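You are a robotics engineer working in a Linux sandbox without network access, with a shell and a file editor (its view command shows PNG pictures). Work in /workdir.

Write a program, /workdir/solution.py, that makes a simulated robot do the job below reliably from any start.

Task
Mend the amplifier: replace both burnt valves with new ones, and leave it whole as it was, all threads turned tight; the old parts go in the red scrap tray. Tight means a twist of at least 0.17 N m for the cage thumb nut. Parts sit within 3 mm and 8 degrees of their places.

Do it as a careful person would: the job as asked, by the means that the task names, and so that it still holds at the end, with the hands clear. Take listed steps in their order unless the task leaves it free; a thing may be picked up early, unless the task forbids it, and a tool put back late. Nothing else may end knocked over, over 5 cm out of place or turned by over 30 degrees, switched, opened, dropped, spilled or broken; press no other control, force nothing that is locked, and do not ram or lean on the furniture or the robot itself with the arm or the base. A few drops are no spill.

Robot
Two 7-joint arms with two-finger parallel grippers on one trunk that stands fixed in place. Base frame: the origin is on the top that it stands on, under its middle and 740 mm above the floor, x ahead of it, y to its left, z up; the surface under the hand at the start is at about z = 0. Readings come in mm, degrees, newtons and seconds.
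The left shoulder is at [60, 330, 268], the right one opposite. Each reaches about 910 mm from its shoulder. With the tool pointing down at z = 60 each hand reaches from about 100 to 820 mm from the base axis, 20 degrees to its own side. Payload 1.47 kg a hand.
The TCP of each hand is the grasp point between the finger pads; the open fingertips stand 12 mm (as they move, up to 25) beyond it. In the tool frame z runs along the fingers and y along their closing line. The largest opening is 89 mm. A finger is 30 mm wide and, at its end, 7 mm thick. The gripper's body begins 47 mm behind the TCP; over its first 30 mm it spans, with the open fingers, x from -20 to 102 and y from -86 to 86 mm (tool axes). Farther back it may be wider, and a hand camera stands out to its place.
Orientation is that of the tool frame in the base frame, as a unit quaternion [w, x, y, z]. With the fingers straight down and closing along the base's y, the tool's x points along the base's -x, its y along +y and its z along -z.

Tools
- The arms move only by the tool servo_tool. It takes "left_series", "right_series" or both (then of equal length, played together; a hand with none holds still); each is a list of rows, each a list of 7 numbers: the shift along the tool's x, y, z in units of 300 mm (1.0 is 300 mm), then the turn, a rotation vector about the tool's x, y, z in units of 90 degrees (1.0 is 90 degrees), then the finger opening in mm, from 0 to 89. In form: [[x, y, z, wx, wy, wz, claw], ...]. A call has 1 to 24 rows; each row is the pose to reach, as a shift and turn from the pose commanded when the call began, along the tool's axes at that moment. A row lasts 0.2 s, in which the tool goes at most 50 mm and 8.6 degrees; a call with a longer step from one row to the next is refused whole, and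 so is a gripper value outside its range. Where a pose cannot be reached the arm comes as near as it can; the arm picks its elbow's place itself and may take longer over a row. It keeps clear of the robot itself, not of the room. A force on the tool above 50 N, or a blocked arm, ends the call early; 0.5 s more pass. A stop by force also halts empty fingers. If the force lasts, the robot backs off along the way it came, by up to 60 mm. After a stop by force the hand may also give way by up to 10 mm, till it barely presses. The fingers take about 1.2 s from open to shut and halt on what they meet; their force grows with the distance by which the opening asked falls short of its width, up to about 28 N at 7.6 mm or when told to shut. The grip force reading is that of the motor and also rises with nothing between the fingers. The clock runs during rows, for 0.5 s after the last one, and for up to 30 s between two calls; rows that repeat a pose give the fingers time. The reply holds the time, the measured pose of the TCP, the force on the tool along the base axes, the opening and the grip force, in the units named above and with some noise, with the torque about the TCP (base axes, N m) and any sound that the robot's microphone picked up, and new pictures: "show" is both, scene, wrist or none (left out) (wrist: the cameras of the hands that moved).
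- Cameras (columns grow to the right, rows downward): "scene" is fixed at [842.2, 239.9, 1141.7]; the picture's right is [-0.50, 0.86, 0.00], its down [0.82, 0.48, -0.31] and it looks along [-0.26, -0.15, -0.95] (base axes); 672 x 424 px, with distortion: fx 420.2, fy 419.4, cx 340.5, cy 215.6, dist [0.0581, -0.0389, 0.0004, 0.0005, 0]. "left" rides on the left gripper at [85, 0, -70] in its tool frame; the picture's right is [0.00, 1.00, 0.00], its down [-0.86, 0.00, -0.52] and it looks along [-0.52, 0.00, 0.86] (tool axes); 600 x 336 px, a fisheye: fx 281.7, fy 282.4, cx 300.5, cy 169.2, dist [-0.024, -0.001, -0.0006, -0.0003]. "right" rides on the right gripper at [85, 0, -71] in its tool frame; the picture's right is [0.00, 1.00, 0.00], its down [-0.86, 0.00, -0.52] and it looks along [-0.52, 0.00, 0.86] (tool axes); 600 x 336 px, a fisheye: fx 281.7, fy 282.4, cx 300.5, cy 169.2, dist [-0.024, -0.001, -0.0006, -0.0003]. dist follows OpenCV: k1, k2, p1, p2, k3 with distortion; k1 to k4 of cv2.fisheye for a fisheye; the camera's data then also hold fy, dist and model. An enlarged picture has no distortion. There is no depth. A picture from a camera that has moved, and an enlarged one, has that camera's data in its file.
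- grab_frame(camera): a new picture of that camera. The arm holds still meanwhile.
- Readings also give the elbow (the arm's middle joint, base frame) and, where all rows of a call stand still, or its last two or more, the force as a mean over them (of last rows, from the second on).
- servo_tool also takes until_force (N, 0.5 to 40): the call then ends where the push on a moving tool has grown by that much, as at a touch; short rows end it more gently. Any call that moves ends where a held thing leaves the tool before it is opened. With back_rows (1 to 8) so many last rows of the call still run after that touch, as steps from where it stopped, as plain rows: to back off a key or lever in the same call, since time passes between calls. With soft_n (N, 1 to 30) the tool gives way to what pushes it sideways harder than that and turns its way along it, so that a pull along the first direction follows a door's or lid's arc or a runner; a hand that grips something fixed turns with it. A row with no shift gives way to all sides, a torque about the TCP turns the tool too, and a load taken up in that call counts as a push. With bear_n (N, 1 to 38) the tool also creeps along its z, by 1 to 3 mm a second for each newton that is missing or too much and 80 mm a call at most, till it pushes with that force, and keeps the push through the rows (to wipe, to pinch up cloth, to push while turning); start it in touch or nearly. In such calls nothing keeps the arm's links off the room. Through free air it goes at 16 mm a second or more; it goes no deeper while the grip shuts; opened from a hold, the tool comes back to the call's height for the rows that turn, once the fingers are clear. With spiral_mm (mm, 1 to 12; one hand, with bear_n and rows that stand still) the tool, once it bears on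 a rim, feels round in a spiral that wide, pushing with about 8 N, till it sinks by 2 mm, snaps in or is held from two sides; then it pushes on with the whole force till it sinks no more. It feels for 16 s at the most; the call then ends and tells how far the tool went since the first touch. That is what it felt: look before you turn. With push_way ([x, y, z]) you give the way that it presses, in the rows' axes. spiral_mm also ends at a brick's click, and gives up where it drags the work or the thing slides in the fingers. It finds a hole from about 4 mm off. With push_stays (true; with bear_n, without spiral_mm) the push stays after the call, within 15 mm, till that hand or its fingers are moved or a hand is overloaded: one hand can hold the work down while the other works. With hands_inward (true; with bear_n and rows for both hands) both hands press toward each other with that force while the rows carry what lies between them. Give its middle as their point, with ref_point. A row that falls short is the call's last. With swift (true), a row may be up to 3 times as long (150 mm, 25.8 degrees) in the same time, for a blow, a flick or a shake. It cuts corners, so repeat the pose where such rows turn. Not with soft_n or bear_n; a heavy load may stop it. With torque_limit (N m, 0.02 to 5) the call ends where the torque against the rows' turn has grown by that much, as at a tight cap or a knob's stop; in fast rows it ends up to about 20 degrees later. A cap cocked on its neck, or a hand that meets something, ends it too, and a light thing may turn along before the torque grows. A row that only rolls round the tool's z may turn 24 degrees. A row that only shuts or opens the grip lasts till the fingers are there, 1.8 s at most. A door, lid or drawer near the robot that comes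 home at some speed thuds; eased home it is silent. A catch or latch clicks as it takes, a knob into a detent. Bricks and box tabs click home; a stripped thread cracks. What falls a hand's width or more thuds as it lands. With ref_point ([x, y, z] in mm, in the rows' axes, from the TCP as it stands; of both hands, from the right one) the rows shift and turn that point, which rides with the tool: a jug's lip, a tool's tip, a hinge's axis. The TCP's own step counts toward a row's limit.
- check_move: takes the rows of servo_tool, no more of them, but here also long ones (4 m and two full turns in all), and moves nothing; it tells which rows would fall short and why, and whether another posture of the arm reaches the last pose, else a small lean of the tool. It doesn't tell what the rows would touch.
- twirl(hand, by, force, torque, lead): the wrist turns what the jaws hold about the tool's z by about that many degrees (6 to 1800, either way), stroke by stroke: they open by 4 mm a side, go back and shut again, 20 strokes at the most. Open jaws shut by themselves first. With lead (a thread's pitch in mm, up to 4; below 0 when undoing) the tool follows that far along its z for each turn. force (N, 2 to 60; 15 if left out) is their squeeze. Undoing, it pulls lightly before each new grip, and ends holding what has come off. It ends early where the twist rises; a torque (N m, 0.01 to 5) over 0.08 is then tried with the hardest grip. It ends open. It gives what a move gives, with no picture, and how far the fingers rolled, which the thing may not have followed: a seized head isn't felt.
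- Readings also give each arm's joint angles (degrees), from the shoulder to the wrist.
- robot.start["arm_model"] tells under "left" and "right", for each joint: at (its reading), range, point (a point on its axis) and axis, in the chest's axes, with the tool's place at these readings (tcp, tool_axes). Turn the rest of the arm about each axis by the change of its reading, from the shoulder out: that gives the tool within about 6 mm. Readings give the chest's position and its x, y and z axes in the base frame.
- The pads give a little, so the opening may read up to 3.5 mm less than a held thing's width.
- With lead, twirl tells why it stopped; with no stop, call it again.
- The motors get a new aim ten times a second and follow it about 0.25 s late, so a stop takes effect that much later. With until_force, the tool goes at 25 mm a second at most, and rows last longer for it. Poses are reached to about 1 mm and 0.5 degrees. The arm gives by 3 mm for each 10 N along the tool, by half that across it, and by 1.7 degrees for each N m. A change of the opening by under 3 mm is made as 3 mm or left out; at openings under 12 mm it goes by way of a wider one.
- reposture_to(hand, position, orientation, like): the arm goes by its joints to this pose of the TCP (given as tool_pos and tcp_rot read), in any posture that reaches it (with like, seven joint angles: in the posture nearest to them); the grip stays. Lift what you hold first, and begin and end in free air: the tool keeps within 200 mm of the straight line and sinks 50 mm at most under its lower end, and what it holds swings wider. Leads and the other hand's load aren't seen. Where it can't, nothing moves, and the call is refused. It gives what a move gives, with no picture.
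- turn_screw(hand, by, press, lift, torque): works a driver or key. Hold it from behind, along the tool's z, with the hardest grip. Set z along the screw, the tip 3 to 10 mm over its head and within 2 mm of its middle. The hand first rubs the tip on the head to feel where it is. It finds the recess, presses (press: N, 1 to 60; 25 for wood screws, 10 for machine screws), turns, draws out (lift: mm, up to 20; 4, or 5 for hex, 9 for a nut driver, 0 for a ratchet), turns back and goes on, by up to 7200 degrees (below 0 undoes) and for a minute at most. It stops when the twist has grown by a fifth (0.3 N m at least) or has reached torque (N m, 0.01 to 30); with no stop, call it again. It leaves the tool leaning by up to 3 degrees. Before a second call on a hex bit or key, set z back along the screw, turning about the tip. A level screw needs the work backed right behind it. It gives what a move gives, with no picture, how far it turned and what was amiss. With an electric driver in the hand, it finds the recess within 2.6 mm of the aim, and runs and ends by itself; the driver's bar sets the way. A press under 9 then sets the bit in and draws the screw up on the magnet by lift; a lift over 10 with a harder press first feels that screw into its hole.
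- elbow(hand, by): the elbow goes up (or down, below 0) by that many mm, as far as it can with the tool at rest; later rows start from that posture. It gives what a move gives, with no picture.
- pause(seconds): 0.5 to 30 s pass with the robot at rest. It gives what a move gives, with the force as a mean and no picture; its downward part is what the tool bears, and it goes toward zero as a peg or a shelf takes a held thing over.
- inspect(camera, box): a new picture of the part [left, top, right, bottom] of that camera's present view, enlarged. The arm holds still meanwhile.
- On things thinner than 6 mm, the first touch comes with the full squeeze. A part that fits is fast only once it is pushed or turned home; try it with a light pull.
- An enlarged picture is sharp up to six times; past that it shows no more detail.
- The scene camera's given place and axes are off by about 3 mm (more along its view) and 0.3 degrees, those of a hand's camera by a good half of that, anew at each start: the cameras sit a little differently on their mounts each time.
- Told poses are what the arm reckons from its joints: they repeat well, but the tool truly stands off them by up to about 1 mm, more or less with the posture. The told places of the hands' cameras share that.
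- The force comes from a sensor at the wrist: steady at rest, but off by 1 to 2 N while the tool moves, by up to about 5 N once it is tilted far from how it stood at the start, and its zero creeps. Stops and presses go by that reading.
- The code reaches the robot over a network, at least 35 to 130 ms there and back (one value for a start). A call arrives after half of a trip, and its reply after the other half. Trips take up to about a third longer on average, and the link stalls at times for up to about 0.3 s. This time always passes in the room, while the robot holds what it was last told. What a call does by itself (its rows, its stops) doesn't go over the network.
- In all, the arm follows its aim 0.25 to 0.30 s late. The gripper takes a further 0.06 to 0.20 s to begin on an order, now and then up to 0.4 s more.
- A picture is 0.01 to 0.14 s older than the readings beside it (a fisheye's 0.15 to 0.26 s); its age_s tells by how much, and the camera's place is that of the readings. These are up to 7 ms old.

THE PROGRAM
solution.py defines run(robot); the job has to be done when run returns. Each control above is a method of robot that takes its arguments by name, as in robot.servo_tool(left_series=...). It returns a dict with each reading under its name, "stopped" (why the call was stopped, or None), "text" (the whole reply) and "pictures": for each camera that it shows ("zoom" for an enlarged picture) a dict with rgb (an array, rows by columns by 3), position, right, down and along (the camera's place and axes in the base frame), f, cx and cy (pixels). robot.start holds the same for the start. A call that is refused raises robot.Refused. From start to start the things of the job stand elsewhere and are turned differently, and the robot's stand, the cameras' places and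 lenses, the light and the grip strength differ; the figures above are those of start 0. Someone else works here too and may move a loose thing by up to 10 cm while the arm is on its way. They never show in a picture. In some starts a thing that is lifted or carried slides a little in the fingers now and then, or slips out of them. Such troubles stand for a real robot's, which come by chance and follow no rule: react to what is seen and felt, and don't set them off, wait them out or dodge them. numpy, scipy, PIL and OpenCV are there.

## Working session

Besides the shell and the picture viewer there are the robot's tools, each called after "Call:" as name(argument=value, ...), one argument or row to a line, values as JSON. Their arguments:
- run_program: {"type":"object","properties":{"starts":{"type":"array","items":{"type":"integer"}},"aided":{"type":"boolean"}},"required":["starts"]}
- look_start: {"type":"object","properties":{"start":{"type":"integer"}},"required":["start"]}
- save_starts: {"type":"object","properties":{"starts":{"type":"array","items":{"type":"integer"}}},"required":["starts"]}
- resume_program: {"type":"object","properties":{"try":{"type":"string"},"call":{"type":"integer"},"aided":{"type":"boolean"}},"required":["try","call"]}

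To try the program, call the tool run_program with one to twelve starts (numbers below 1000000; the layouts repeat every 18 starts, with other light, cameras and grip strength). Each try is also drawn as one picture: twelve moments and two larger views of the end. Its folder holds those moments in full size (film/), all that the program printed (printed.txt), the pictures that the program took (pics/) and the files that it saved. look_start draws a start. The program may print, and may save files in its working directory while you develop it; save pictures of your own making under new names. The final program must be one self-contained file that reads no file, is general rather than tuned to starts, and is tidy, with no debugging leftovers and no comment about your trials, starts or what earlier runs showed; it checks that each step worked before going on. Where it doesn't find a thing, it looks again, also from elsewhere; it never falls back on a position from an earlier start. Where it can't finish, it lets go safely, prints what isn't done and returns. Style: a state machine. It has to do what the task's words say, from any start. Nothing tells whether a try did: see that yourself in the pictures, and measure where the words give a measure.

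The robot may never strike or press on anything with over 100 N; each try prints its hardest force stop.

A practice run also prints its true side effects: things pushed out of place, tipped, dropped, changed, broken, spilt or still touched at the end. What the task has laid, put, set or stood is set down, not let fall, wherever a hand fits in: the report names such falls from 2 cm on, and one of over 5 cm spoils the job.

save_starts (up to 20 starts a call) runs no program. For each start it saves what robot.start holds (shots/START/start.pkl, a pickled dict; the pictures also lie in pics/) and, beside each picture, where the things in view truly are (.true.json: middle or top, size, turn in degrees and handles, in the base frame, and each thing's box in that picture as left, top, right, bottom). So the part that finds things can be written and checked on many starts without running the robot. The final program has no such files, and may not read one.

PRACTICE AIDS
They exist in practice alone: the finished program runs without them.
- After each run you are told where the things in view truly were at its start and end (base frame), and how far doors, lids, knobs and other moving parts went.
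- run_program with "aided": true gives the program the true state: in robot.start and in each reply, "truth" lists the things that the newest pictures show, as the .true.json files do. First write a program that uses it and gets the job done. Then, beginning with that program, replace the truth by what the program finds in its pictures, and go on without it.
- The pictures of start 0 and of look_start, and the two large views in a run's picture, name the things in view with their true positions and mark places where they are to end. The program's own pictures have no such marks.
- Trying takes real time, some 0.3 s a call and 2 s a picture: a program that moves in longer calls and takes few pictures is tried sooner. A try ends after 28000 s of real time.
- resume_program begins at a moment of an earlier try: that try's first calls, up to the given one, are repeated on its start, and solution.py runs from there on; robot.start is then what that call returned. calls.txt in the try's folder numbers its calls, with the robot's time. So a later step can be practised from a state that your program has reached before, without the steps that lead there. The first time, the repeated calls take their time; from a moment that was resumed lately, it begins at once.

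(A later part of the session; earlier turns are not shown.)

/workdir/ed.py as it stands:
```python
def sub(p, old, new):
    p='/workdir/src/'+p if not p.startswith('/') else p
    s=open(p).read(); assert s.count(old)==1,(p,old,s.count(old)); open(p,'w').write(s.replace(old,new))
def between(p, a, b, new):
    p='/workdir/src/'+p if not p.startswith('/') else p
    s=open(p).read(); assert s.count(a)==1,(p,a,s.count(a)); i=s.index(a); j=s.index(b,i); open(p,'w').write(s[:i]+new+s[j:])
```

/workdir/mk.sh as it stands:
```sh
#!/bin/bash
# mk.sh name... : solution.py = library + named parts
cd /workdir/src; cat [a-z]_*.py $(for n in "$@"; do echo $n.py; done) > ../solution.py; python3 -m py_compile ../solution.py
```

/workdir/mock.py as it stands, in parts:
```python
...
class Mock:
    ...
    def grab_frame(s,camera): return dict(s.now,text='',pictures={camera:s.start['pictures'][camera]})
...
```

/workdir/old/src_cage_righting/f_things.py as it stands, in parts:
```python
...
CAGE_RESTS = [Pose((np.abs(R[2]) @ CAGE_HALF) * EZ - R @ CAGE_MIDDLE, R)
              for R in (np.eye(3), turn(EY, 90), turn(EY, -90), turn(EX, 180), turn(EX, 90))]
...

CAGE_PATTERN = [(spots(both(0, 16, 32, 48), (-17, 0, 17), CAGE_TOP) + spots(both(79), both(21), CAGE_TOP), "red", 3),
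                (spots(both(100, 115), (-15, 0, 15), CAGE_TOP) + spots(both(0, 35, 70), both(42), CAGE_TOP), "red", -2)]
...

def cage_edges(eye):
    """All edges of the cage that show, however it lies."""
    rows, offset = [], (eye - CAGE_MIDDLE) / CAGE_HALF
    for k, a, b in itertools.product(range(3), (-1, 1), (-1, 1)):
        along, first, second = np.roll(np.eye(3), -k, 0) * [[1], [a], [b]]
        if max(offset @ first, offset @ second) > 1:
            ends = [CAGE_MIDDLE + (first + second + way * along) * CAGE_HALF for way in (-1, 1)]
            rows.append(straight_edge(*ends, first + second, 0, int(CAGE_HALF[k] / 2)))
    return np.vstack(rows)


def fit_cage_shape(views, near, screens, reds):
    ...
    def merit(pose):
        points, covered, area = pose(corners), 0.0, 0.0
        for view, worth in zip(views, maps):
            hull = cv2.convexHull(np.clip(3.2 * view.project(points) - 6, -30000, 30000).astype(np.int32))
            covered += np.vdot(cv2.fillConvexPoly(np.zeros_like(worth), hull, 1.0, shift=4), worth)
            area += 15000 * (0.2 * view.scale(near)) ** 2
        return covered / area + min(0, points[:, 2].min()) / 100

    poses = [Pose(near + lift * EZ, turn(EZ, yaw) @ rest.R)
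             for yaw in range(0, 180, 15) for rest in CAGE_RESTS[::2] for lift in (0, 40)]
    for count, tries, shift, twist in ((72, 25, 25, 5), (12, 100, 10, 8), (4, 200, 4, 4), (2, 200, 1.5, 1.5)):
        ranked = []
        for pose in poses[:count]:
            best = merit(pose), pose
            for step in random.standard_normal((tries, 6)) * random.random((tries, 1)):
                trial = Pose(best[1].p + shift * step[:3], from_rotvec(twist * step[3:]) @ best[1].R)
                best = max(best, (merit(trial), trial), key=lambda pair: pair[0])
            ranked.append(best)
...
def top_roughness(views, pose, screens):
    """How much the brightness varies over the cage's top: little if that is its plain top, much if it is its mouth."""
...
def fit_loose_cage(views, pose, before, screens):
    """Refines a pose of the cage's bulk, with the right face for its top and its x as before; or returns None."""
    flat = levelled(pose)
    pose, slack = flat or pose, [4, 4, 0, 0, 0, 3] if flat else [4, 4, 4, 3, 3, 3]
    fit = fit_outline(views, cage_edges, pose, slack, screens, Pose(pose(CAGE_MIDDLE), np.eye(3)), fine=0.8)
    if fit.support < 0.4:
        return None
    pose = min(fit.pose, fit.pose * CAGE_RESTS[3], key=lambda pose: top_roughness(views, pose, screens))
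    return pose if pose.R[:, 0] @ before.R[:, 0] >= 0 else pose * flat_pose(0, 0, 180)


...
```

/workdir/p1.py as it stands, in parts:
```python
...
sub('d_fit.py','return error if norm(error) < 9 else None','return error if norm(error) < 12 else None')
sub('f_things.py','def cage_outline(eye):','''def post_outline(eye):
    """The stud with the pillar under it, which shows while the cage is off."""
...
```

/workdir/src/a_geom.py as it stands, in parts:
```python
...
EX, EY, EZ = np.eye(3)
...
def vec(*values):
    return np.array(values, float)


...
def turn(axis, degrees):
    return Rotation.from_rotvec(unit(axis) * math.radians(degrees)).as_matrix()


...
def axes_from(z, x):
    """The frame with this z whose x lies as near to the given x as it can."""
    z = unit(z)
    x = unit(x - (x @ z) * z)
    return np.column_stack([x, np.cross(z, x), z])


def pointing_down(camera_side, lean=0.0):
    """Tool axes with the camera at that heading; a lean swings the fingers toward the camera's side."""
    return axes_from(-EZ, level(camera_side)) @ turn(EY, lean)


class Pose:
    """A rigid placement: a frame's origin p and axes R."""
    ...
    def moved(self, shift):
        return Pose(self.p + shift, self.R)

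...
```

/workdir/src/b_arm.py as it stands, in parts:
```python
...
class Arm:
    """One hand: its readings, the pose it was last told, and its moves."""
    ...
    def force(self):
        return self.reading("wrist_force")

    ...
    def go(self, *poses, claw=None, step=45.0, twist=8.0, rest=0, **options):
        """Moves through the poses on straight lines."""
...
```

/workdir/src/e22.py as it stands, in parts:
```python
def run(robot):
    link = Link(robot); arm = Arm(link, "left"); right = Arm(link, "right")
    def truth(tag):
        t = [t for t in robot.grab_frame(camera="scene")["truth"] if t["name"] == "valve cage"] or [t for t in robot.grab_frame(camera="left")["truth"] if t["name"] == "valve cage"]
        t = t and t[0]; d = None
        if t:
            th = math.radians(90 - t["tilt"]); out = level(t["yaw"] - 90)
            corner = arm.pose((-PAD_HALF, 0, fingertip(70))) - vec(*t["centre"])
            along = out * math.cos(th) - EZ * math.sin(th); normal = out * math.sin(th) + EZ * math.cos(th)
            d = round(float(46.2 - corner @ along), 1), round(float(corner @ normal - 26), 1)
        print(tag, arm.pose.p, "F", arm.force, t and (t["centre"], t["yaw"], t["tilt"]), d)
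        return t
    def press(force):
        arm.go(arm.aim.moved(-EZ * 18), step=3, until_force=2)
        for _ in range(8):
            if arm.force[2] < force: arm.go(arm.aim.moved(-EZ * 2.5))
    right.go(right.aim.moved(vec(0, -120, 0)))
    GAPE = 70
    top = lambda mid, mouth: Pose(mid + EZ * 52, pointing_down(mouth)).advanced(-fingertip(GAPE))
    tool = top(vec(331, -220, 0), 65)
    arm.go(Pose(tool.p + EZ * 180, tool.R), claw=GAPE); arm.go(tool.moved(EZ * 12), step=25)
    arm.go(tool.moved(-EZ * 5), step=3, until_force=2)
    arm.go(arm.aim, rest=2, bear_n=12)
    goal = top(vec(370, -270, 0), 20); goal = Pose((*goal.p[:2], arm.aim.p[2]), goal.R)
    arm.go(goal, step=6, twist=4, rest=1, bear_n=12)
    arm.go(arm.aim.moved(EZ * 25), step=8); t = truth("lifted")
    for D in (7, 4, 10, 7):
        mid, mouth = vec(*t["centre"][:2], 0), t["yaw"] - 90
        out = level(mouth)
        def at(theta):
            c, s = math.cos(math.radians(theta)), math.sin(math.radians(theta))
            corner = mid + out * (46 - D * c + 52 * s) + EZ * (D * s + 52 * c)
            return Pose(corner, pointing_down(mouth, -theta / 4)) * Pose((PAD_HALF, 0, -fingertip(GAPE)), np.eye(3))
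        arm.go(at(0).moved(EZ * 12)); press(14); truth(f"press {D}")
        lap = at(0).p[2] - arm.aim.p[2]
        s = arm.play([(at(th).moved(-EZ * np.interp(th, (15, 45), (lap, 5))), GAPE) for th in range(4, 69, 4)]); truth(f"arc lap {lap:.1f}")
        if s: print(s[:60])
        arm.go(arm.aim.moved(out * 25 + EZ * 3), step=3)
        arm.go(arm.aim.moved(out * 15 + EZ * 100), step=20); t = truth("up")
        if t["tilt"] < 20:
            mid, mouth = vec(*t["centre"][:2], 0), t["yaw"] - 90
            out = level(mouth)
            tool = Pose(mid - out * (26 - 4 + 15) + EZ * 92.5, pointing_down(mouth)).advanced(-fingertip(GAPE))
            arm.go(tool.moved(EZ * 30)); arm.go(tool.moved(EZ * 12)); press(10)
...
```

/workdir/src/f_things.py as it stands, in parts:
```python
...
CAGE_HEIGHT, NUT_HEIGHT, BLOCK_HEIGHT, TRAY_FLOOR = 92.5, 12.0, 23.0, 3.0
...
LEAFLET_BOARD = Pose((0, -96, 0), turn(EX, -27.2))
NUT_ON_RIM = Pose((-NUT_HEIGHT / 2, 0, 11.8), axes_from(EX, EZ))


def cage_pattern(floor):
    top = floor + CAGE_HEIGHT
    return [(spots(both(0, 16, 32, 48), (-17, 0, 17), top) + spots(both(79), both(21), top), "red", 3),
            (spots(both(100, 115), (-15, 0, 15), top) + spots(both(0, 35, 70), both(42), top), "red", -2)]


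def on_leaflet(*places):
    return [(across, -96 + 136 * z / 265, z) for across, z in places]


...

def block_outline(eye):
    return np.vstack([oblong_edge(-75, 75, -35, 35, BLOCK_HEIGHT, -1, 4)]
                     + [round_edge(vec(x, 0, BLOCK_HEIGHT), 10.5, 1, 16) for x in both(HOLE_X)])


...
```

Call:
resume_program(
  try="038_start190",
  call=412,
  aided=true,
)

```text
start 190: the program ran to its end; ended at 802 s after 60 calls; force stops 0; side effects: none; picture: runs/047_start190/film.png
truly, at the start (base frame, mm): amplifier chassis middle [503.0, 77.0, 77.0], turned 68.0 degrees; valve cage middle [497.0, 79.0, 96.0], turned 68.0 degrees; new valve middle [643.0, -322.0, 15.0], turned -29.0 degrees; new valve middle [492.0, -335.0, 15.0], turned -72.0 degrees; cage thumb nut middle [472.0, 16.0, 149.0], turned 68.0 degrees; cage thumb nut middle [522.0, 142.0, 149.0], turned 68.0 degrees; burnt valve middle [487.0, 55.0, 84.0], turned 68.0 degrees; burnt valve middle [506.0, 103.0, 84.0], turned 68.0 degrees; red scrap tray top [518.0, 426.0, 3.0], turned 82.0 degrees; amplifier leaflet middle [231.0, 126.0, 133.0], turned 93.0 degrees; valve block middle [599.0, -241.0, 12.0], turned 83.0 degrees
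truly, at the end (base frame, mm): amplifier chassis middle [494.0, 86.0, 77.0], turned 65.0 degrees; valve cage middle [358.0, -202.0, 26.0], turned 154.0 degrees; new valve middle [500.0, 112.0, 84.0], turned 65.0 degrees; new valve middle [478.0, 65.0, 84.0], turned 65.0 degrees; cage thumb nut middle [421.0, 281.0, 6.0], turned 152.0 degrees; cage thumb nut middle [386.0, 199.0, 6.0], turned 54.0 degrees; burnt valve middle [459.0, 425.0, 19.0], turned 150.0 degrees; burnt valve middle [518.0, 422.0, 18.0], turned -30.0 degrees; red scrap tray top [518.0, 426.0, 3.0], turned 82.0 degrees; valve block middle [599.0, -241.0, 12.0], turned 83.0 degrees; amplifier leaflet middle [231.0, 126.0, 133.0], turned 93.0 degrees; green band t-shirt middle [412.0, -544.0, 46.0], its own corners (two of the hem, then the upper outer ends) [[313.0, -501.0, 2.0], [345.0, -519.0, 1.0], [315.0, -583.0, 30.0], [315.0, -569.0, 4.0]], the middle of its top edge [470.0, -565.0, 79.0], 13% lying open
lifted [ 333.2 -225.3   97.2] F [ 0.4 -0.4 -0.5] ([335.0, -225.0, 26.0], 153.0, 90) (62.3, 26.0)
press 7 [ 360.8 -179.2   71.4] F [-2.3  5.2 17.2] ([336.0, -226.0, 26.0], 153.0, 90) (8.4, 0.4)
arc lap 10.3 [ 378.4 -144.3   59.8] F [ 0.5 -0.1 -0.1] ([347.0, -207.0, 26.0], 153.0, 90) (-6.0, -8.7)
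stopped in row 12 (left hand): the held thing left the tool;
up [ 396.8 -108.3  163. ] F [ 0.2 -0.3 -0.4] ([347.0, -207.0, 26.0], 153.0, 90) (-46.3, 94.7)
press 4 [ 374.8 -159.7   72.1] F [-3.9  4.6 21.4] ([349.0, -211.0, 26.0], 152.0, 90) (4.3, 1.3)
arc lap 13.0 [ 388.8 -127.8   57.4] F [ 0.6 -0.2  0. ] ([353.0, -202.0, 26.0], 152.0, 90) (-18.6, -11.5)
stopped in row 10 (left hand): the held thing left the tool;
up [406.7 -92.3 160. ] F [ 0.2 -0.3 -0.2] ([353.0, -202.0, 26.0], 152.0, 90) (-58.2, 91.2)
press 10 [ 377.7 -159.2   71.1] F [-1.6  3.1 15.4] ([355.0, -203.0, 26.0], 152.0, 90) (12.2, 0.2)
arc lap 10.3 [ 398.5 -122.2   60.3] F [ 0.3  0.  -0.1] ([357.0, -198.0, 26.0], 152.0, 90) (-22.2, -8.1)
stopped in row 13 (left hand): the held thing left the tool;
up [415.9 -87.4 162.1] F [ 0.2 -0.2  0. ] ([357.0, -198.0, 26.0], 152.0, 90) (-61.0, 93.9)
press 7 [ 383.6 -154.1   71.3] F [-2.2  2.9 14.6] ([359.0, -200.0, 26.0], 152.0, 90) (9.6, 0.5)
arc lap 8.0 [ 400.7 -117.6   57.7] F [ 0.8 -0.1  0.3] ([358.0, -202.0, 26.0], 154.0, 90) (-30.8, -11.1)
stopped in row 11 (left hand): the held thing left the tool;
up [417.9 -83.2 159.8] F [ 0.2 -0.2 -0.2] ([358.0, -202.0, 26.0], 154.0, 90) (-69.1, 91.1)
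```

```bash
cd /workdir; python3 - <<'EOF'
s=open('src/e22.py').read()
a=s.index('    arm.go(tool.moved(-EZ * 5), step=3'); b=s.index('    for D in')
s=s[:a]+'''    press(12); truth("pressed")
    goal = top(vec(370, -270, 0), 20); goal = Pose((*goal.p[:2], arm.aim.p[2]), goal.R)
    print(arm.go(goal, step=6, twist=4, rest=1)); truth("dragged")
    arm.go(arm.aim.moved(EZ * 25), step=8); t = truth("lifted")
    if t["yaw"] > 135: return
'''+s[b:]
open('src/e22.py','w').write(s)
EOF
./mk.sh e22
```

```text
(no output)
```

Call:
resume_program(
  try="038_start190",
  call=412,
  aided=true,
)

```text
start 190: the program ran to its end; ended at 739 s after 17 calls; force stops 0; side effects: none; picture: runs/048_start190/film.png
truly, at the start (base frame, mm): amplifier chassis middle [503.0, 77.0, 77.0], turned 68.0 degrees; valve cage middle [497.0, 79.0, 96.0], turned 68.0 degrees; new valve middle [643.0, -322.0, 15.0], turned -29.0 degrees; new valve middle [492.0, -335.0, 15.0], turned -72.0 degrees; cage thumb nut middle [472.0, 16.0, 149.0], turned 68.0 degrees; cage thumb nut middle [522.0, 142.0, 149.0], turned 68.0 degrees; burnt valve middle [487.0, 55.0, 84.0], turned 68.0 degrees; burnt valve middle [506.0, 103.0, 84.0], turned 68.0 degrees; red scrap tray top [518.0, 426.0, 3.0], turned 82.0 degrees; amplifier leaflet middle [231.0, 126.0, 133.0], turned 93.0 degrees; valve block middle [599.0, -241.0, 12.0], turned 83.0 degrees
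truly, at the end (base frame, mm): amplifier chassis middle [502.0, 77.0, 77.0], turned 68.0 degrees; valve cage middle [334.0, -223.0, 26.0], turned 155.0 degrees; new valve middle [507.0, 103.0, 84.0], turned 69.0 degrees; new valve middle [488.0, 55.0, 84.0], turned 69.0 degrees; cage thumb nut middle [421.0, 281.0, 6.0], turned 152.0 degrees; cage thumb nut middle [386.0, 199.0, 6.0], turned 54.0 degrees; burnt valve middle [459.0, 425.0, 19.0], turned 150.0 degrees; burnt valve middle [518.0, 422.0, 18.0], turned -30.0 degrees; red scrap tray top [518.0, 426.0, 3.0], turned 82.0 degrees; valve block middle [599.0, -241.0, 12.0], turned 83.0 degrees; green band t-shirt middle [412.0, -544.0, 46.0], its own corners (two of the hem, then the upper outer ends) [[313.0, -501.0, 2.0], [345.0, -519.0, 1.0], [315.0, -583.0, 30.0], [315.0, -569.0, 4.0]], the middle of its top edge [470.0, -565.0, 79.0], 13% lying open; amplifier leaflet middle [231.0, 126.0, 133.0], turned 93.0 degrees
pressed [ 333.2 -224.2   70.5] F [-0.7  2.4  7.5] ([334.0, -223.0, 26.0], 155.0, 90) (62.7, -0.6)
stopped in row 1 (left hand): the held thing left the tool; the commanded pose is now the measured one
dragged [ 335.1 -227.    70.8] F [-0.4  0.3  1.4] ([334.0, -223.0, 26.0], 155.0, 90) (64.4, -0.3)
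lifted [ 335.4 -227.2   95.8] F [ 0.3 -0.3 -0.4] ([334.0, -223.0, 26.0], 155.0, 90) (64.5, 24.7)
```

```bash
cd /workdir; sed -i 's/GAPE = 70/GAPE = 89/; s/fingertip(70)/fingertip(89)/; s/if arm.force\[2\] < force: arm.go(arm.aim.moved(-EZ \* 2.5))/if arm.force[2] < force and arm.go(arm.aim.moved(-EZ * 2.5)): print("step stopped")/' src/e22.py; ./mk.sh e22
```

```text
(no output)
```

Call:
resume_program(
  try="038_start190",
  call=412,
  aided=true,
)

```text
start 190: the program ran to its end; ended at 797 s after 65 calls; force stops 0; side effects: none; picture: runs/049_start190/film.png
truly, at the start (base frame, mm): amplifier chassis middle [503.0, 77.0, 77.0], turned 68.0 degrees; valve cage middle [497.0, 79.0, 96.0], turned 68.0 degrees; new valve middle [643.0, -322.0, 15.0], turned -29.0 degrees; new valve middle [492.0, -335.0, 15.0], turned -72.0 degrees; cage thumb nut middle [472.0, 16.0, 149.0], turned 68.0 degrees; cage thumb nut middle [522.0, 142.0, 149.0], turned 68.0 degrees; burnt valve middle [487.0, 55.0, 84.0], turned 68.0 degrees; burnt valve middle [506.0, 103.0, 84.0], turned 68.0 degrees; red scrap tray top [518.0, 426.0, 3.0], turned 82.0 degrees; amplifier leaflet middle [231.0, 126.0, 133.0], turned 93.0 degrees; valve block middle [599.0, -241.0, 12.0], turned 83.0 degrees
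truly, at the end (base frame, mm): amplifier chassis middle [502.0, 77.0, 77.0], turned 68.0 degrees; valve cage middle [384.0, -266.0, 26.0], turned 112.0 degrees; new valve middle [507.0, 103.0, 84.0], turned 69.0 degrees; new valve middle [488.0, 55.0, 84.0], turned 69.0 degrees; cage thumb nut middle [421.0, 281.0, 6.0], turned 152.0 degrees; cage thumb nut middle [386.0, 199.0, 6.0], turned 54.0 degrees; burnt valve middle [459.0, 425.0, 19.0], turned 150.0 degrees; burnt valve middle [518.0, 422.0, 18.0], turned -30.0 degrees; red scrap tray top [518.0, 426.0, 3.0], turned 82.0 degrees; valve block middle [599.0, -241.0, 12.0], turned 83.0 degrees; green band t-shirt middle [412.0, -544.0, 46.0], its own corners (two of the hem, then the upper outer ends) [[313.0, -501.0, 2.0], [345.0, -519.0, 1.0], [315.0, -583.0, 30.0], [315.0, -569.0, 4.0]], the middle of its top edge [470.0, -565.0, 79.0], 13% lying open; amplifier leaflet middle [243.0, 130.0, 133.0], turned 92.0 degrees
pressed [ 332.2 -221.3   64.2] F [-2.3  4.3 14.9] ([332.0, -221.0, 26.0], 155.0, 90) (61.4, -0.5)
None
dragged [ 371.5 -271.1   64. ] F [-0.6  2.1 11.3] ([372.0, -270.0, 26.0], 112.0, 90) (62.1, -0.7)
lifted [ 370.3 -270.2   80. ] F [ 0.4 -0.4 -0.3] ([372.0, -270.0, 26.0], 112.0, 90) (62.8, 15.3)
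press 7 [ 423.  -251.3   64.2] F [-2.5  4.7 15.5] ([372.0, -271.0, 26.0], 112.0, 90) (6.6, -0.5)
arc lap 12.6 [ 473.5 -228.5   29.1] F [ 0.   0.4 -0.3] ([375.0, -269.0, 26.0], 112.0, 90) (-42.3, -30.7)
up [ 488.9 -222.6  107.9] F [-0.2  0.2 -0.4] ([375.0, -269.0, 26.0], 112.0, 90) (-58.8, 48.0)
press 4 [ 428.  -248.4   64.5] F [-3.1  4.1 15.2] ([375.0, -269.0, 26.0], 112.0, 90) (4.4, -0.1)
arc lap 12.5 [ 477.4 -227.4   26.4] F [0.2 0.1 0. ] ([377.0, -268.0, 26.0], 112.0, 90) (-44.0, -33.4)
up [ 490.3 -219.3  117.9] F [ 0.   0.2 -0.2] ([377.0, -268.0, 26.0], 112.0, 90) (-59.1, 58.0)
press 10 [ 425.1 -250.4   64.2] F [-2.   4.2 15.7] ([377.0, -269.0, 26.0], 112.0, 90) (9.7, -0.4)
arc lap 12.5 [ 477.8 -228.2   31.2] F [-0.1  0.1 -0.1] ([380.0, -267.0, 26.0], 112.0, 90) (-41.0, -28.6)
up [ 486.4 -227.3   78.3] F [ 0.1  0.2 -0.3] ([380.0, -267.0, 26.0], 112.0, 90) (-49.3, 18.4)
press 7 [ 430.8 -248.    64.4] F [-3.1  3.9 14.9] ([381.0, -268.0, 26.0], 112.0, 90) (7.6, -0.3)
arc lap 12.4 [ 481.2 -225.2   27.7] F [-0.3  0.5 -0.8] ([384.0, -266.0, 26.0], 112.0, 90) (-41.1, -32.1)
up [ 490.9 -221.6  106.4] F [ 0.   0.2 -0.2] ([384.0, -266.0, 26.0], 112.0, 90) (-51.5, 46.5)
```

```bash
cd /workdir; python3 - <<'EOF'
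s=open('src/e22.py').read()
s=s.replace('''arm = Arm(link, "left"); right = Arm(link, "right")''','''arm = Arm(link, "right"); left = Arm(link, "left")''')
s=s.replace('robot.grab_frame(camera="left")','robot.grab_frame(camera="right")')
s=s.replace('''    right.go(right.aim.moved(vec(0, -120, 0)))
''','''    arm.go(arm.aim.moved(vec(0, -120, 0))); left.go(Pose((480, 0, 380), left.aim.R)); left.go(Pose((420, 380, 360), pointing_down(0)))
''')
s=s.replace('-theta / 4','-max(0, theta - 40) / 2')
s=s.replace('''if arm.force[2] < force and arm.go(arm.aim.moved(-EZ * 2.5)): print("step stopped")''','''if arm.force[2] < force and arm.go(arm.aim.moved(-EZ * 2.5 + 0.15 * arm.force * (1, 1, 0))): print("step stopped")''')
s=s.replace('lap = at(0).p[2] - arm.aim.p[2]','lap = at(0).p[2] - arm.aim.p[2]; trim = (arm.aim.p - at(0).p) * (1, 1, 0)').replace('.moved(-EZ * np.interp','.moved(trim - EZ * np.interp')
open('src/e22.py','w').write(s)
EOF
./mk.sh e22
```

```text
(no output)
```

Call:
resume_program(
  try="038_start190",
  call=412,
  aided=true,
)

```text
start 190: the program ran to its end; ended at 794 s after 58 calls; force stops 0; side effects: none; picture: runs/050_start190/film.png
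truly, at the start (base frame, mm): amplifier chassis middle [503.0, 77.0, 77.0], turned 68.0 degrees; valve cage middle [497.0, 79.0, 96.0], turned 68.0 degrees; new valve middle [643.0, -322.0, 15.0], turned -29.0 degrees; new valve middle [492.0, -335.0, 15.0], turned -72.0 degrees; cage thumb nut middle [472.0, 16.0, 149.0], turned 68.0 degrees; cage thumb nut middle [522.0, 142.0, 149.0], turned 68.0 degrees; burnt valve middle [487.0, 55.0, 84.0], turned 68.0 degrees; burnt valve middle [506.0, 103.0, 84.0], turned 68.0 degrees; red scrap tray top [518.0, 426.0, 3.0], turned 82.0 degrees; amplifier leaflet middle [231.0, 126.0, 133.0], turned 93.0 degrees; valve block middle [599.0, -241.0, 12.0], turned 83.0 degrees
truly, at the end (base frame, mm): amplifier chassis middle [502.0, 77.0, 77.0], turned 68.0 degrees; valve cage middle [389.0, -258.0, 26.0], turned 113.0 degrees; new valve middle [507.0, 103.0, 84.0], turned 69.0 degrees; new valve middle [488.0, 55.0, 84.0], turned 69.0 degrees; cage thumb nut middle [421.0, 281.0, 6.0], turned 152.0 degrees; cage thumb nut middle [386.0, 199.0, 6.0], turned 54.0 degrees; burnt valve middle [459.0, 425.0, 19.0], turned 150.0 degrees; burnt valve middle [518.0, 422.0, 18.0], turned -30.0 degrees; red scrap tray top [518.0, 426.0, 3.0], turned 82.0 degrees; valve block middle [599.0, -241.0, 12.0], turned 83.0 degrees; orange jack plug middle [348.0, 446.0, 16.0], turned 1.0 degrees; green band t-shirt middle [412.0, -544.0, 46.0], its own corners (two of the hem, then the upper outer ends) [[313.0, -501.0, 2.0], [345.0, -519.0, 1.0], [315.0, -583.0, 30.0], [315.0, -569.0, 4.0]], the middle of its top edge [470.0, -565.0, 79.0], 13% lying open; orange jack plug middle [314.0, 446.0, 16.0], turned 0.0 degrees; red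 scrap tray middle [518.0, 426.0, 15.0], turned 82.0 degrees; blue jack plug middle [274.0, 446.0, 16.0], turned 178.0 degrees; blue jack plug middle [240.0, 446.0, 16.0], turned 1.0 degrees
pressed [ 332.8 -218.6   64. ] F [-3.6 -2.4 12.4] ([332.0, -220.0, 26.0], 155.0, 90) (59.5, -0.8)
None
dragged [ 373.2 -267.4   63.6] F [0.3 1.9 9.5] ([372.0, -266.0, 26.0], 113.0, 90) (60.5, -1.2)
lifted [ 370.5 -268.7   84.6] F [ 0.5 -0.2 -0.6] ([372.0, -266.0, 26.0], 113.0, 90) (63.5, 19.8)
press 7 [ 424.5 -243.    64. ] F [-2.7 -0.7 14.6] ([373.0, -266.0, 28.0], 113.0, 88) (5.6, -1.3)
arc lap 7.8 [ 473.2 -223.1   29.7] F [ 0.8 -0.8 -0.5] ([377.0, -264.0, 26.0], 113.0, 90) (-40.7, -31.0)
up [ 509.3 -207.3  132.4] F [ 0.6 -0.4 -0.7] ([377.0, -264.0, 26.0], 113.0, 90) (-80.1, 71.6)
press 4 [ 433.7 -239.6   63.8] F [-1.8  0.6 19. ] ([379.0, -263.0, 29.0], 113.0, 86) (3.3, -0.9)
arc lap 10.3 [ 478.6 -220.6   26.3] F [ 0.8 -0.3 -0.4] ([379.0, -263.0, 26.0], 113.0, 90) (-44.4, -34.4)
up [ 515.3 -204.4  130.1] F [ 0.8 -0.4 -0.6] ([379.0, -263.0, 26.0], 113.0, 90) (-84.6, 69.3)
press 10 [ 427.9 -241.7   64.1] F [-3.1 -1.1 14.5] ([379.0, -263.0, 27.0], 113.0, 89) (8.3, -0.9)
arc lap 8.0 [ 478.9 -219.3   32.4] F [ 0.6 -0.3 -0.3] ([384.0, -260.0, 26.0], 113.0, 90) (-39.4, -28.3)
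up [ 515.8 -204.3  135.7] F [ 0.8 -0.4 -0.6] ([384.0, -260.0, 26.0], 113.0, 90) (-79.3, 75.0)
press 7 [ 436.  -237.4   64. ] F [-2.8 -0.7 14. ] ([385.0, -260.0, 27.0], 113.0, 89) (5.8, -1.0)
arc lap 7.8 [ 484.8 -217.1   30. ] F [ 0.6 -0.3 -0.4] ([389.0, -258.0, 26.0], 113.0, 90) (-40.3, -30.7)
up [ 521.8 -201.   133.2] F [ 0.5 -0.3 -0.6] ([389.0, -258.0, 26.0], 113.0, 90) (-80.7, 72.4)
```

```bash
cd /workdir
rm -rf old/src_ctx13; cp -r src old/src_ctx13
python3 - <<'EOF'
from ed import *
old=open('old/src_cage_righting/f_things.py').read()
# ---- things
sub('f_things.py','''NUT_ON_RIM = Pose((-NUT_HEIGHT / 2, 0, 11.8), axes_from(EX, EZ))
''','''NUT_ON_RIM = Pose((-NUT_HEIGHT / 2, 0, 11.8), axes_from(EX, EZ))
CAGE_MIDDLE, CAGE_HALF = EZ * CAGE_HEIGHT / 2, vec(84, 26, CAGE_HEIGHT / 2)
''')
a=old.index('CAGE_PATTERN = '); b=old.index('def on_leaflet')
between('f_things.py','def cage_pattern(floor)','def on_leaflet',old[a:b])
a=old.index('def cage_edges'); b=old.index('def block_outline')
new=old[a:b].replace('''    poses = [Pose(near + lift * EZ, turn(EZ, yaw) @ rest.R)
             for yaw in range(0, 180, 15) for rest in CAGE_RESTS[::2] for lift in (0, 40)]''','''    poses = [Pose(near + lift * EZ, turn(EZ, yaw) @ turn(axis, 90))
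             for yaw in range(0, 180, 15) for axis in (EX, EY, EZ) for lift in (0, 40)]''').replace(
'''    pose = min(fit.pose, fit.pose * CAGE_RESTS[3], key=lambda pose: top_roughness(views, pose, screens))''',
'''    flipped = fit.pose * Pose(2 * CAGE_MIDDLE, turn(EX, 180))
    pose = min(fit.pose, flipped, key=lambda pose: top_roughness(views, pose, screens))''')
sub('f_things.py','def block_outline',new+'def block_outline')
EOF
cat ed.py; cp old/src_cage_righting/g_room.py src/g_room.py; diff old/src_ctx13/g_room.py src/g_room.py | wc -l; grep -n "def between" -A6 ed.py; sed -n 8,26p src/f_things.py; cat m9.py; cat src/c_view.py | sed -n 1,136p | grep -n "def " 
```

```text
def sub(p, old, new):
    p='/workdir/src/'+p if not p.startswith('/') else p
    s=open(p).read(); assert s.count(old)==1,(p,old,s.count(old)); open(p,'w').write(s.replace(old,new))
def between(p, a, b, new):
    p='/workdir/src/'+p if not p.startswith('/') else p
    s=open(p).read(); assert s.count(a)==1,(p,a,s.count(a)); i=s.index(a); j=s.index(b,i); open(p,'w').write(s[:i]+new+s[j:])
49
4:def between(p, a, b, new):
5-    p='/workdir/src/'+p if not p.startswith('/') else p
6-    s=open(p).read(); assert s.count(a)==1,(p,a,s.count(a)); i=s.index(a); j=s.index(b,i); open(p,'w').write(s[:i]+new+s[j:])
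LEAFLET_BOARD = Pose((0, -96, 0), turn(EX, -27.2))
NUT_ON_RIM = Pose((-NUT_HEIGHT / 2, 0, 11.8), axes_from(EX, EZ))
CAGE_MIDDLE, CAGE_HALF = EZ * CAGE_HEIGHT / 2, vec(84, 26, CAGE_HEIGHT / 2)


CAGE_PATTERN = [(spots(both(0, 16, 32, 48), (-17, 0, 17), CAGE_TOP) + spots(both(79), both(21), CAGE_TOP), "red", 3),
                (spots(both(100, 115), (-15, 0, 15), CAGE_TOP) + spots(both(0, 35, 70), both(42), CAGE_TOP), "red", -2)]


def bulk_pattern(floor):
    """The cage, however it lies."""
    return [(ring(0, 1, floor + 45) + ring(18, 6, floor + 45) + ring(34, 10, floor + 45), "red", 1)]


def on_leaflet(*places):
    return [(across, -96 + 136 * z / 265, z) for across, z in places]


AMPLIFIER_PATTERN = [(spots(both(116, 139, 162), (15, 33), TRANSFORMER_TOP), "dark", 2),
"""Mock of the cage's righting from tipped poses."""
import mock
from mock import *
Hand.check_cage=lambda self: None
def play(self,steps,**k):
    if steps and steps[-1][1]<11.5 and not self.link.robot.width[self.side] and getattr(self,'_w',0)!=CAGE_WALL: self.link.robot.width[self.side]=24.8
    return mock._grip(self,steps,**k)
Hand.play=play
def trial(n,k,dyaw,where=None):
    np.random.seed(n); robot=Mock(n); mock.JOB=job=Job(robot); room=job.room
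    job.step('survey'); job.measured=True
    for p in room.burnt: p.state,p.pose='scrapped',room.tray*resting_valve(-2,TRAY_FLOOR)
    for p,s in zip(room.new,[b.seat for b in room.burnt]): p.state,p.seat='mended',s
    cage=room.cage; cage.state='missing'
    for p in room.nuts: p.state='lost'
    hold=from_above(flat_pose(0,0,0),CAGE_GRIP,0).inverse()
    place=where or next(job.left.parkings(cage,hold))
    cage.state,cage.pose='loose',place*flat_pose(0,0,dyaw)*(CAGE_RESTS+[Pose(EZ*26-turn(EX,-90)@CAGE_MIDDLE,turn(EX,-90))])[k]
    state='choose'; seq=[]; t0=time.time()
    while state and state not in('finish',):
        t1=time.time()
        if state not in('choose',): seq.append(state)
        s=state; state=job.step(state)
        if s=='right_cage': seq[-1]+=f'({job.hand.side[0]},{cage.width or 0:.0f})'
        if s=='stand_cage': seq[-1]+=str(cage.pose.R[2].round(1).tolist())
        if time.time()-t1>8: seq[-1]+=f'<{time.time()-t1:.0f}s>'
        if job.setbacks: break
    print(n,k,dyaw,place.p[:2].round(),'OK' if not job.setbacks else 'FAIL',f'cpu {time.time()-t0:.0f}s',' '.join(x for x in seq if x not in('use_load','fetch_part','find_again')),robot.worst[:2],flush=True)
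if __name__=='__main__':
    for a in sys.argv[1:]:
        n,k,d=map(int,a.split(',')); trial(n,k,d,flat_pose(368,-128,171) if n==12 and d==0 else None)
6:def ramp(value, low, high):
10:def sample(image, uv):
23:    def __init__(self, picture, tool=None, screens=(), grey=None):
33:    def placed(self, pose):
39:    def project(self, points):
56:    def within(self, uv, border=1.0):
62:    def sees(self, points, screens=()):
69:    def mask(self, boxes=()):
79:    def colours(self, grain, point):
86:    def table_grey(self):
92:    def scale(self, point):
97:    def softened(self, blur):
108:    def __init__(self, link, name, arms):
115:    def view_of(self, picture):
120:    def whole(self):
123:    def close_up(self, point, radius):
131:    def vantage(self, point, axes, distance, slant=18.0):
```

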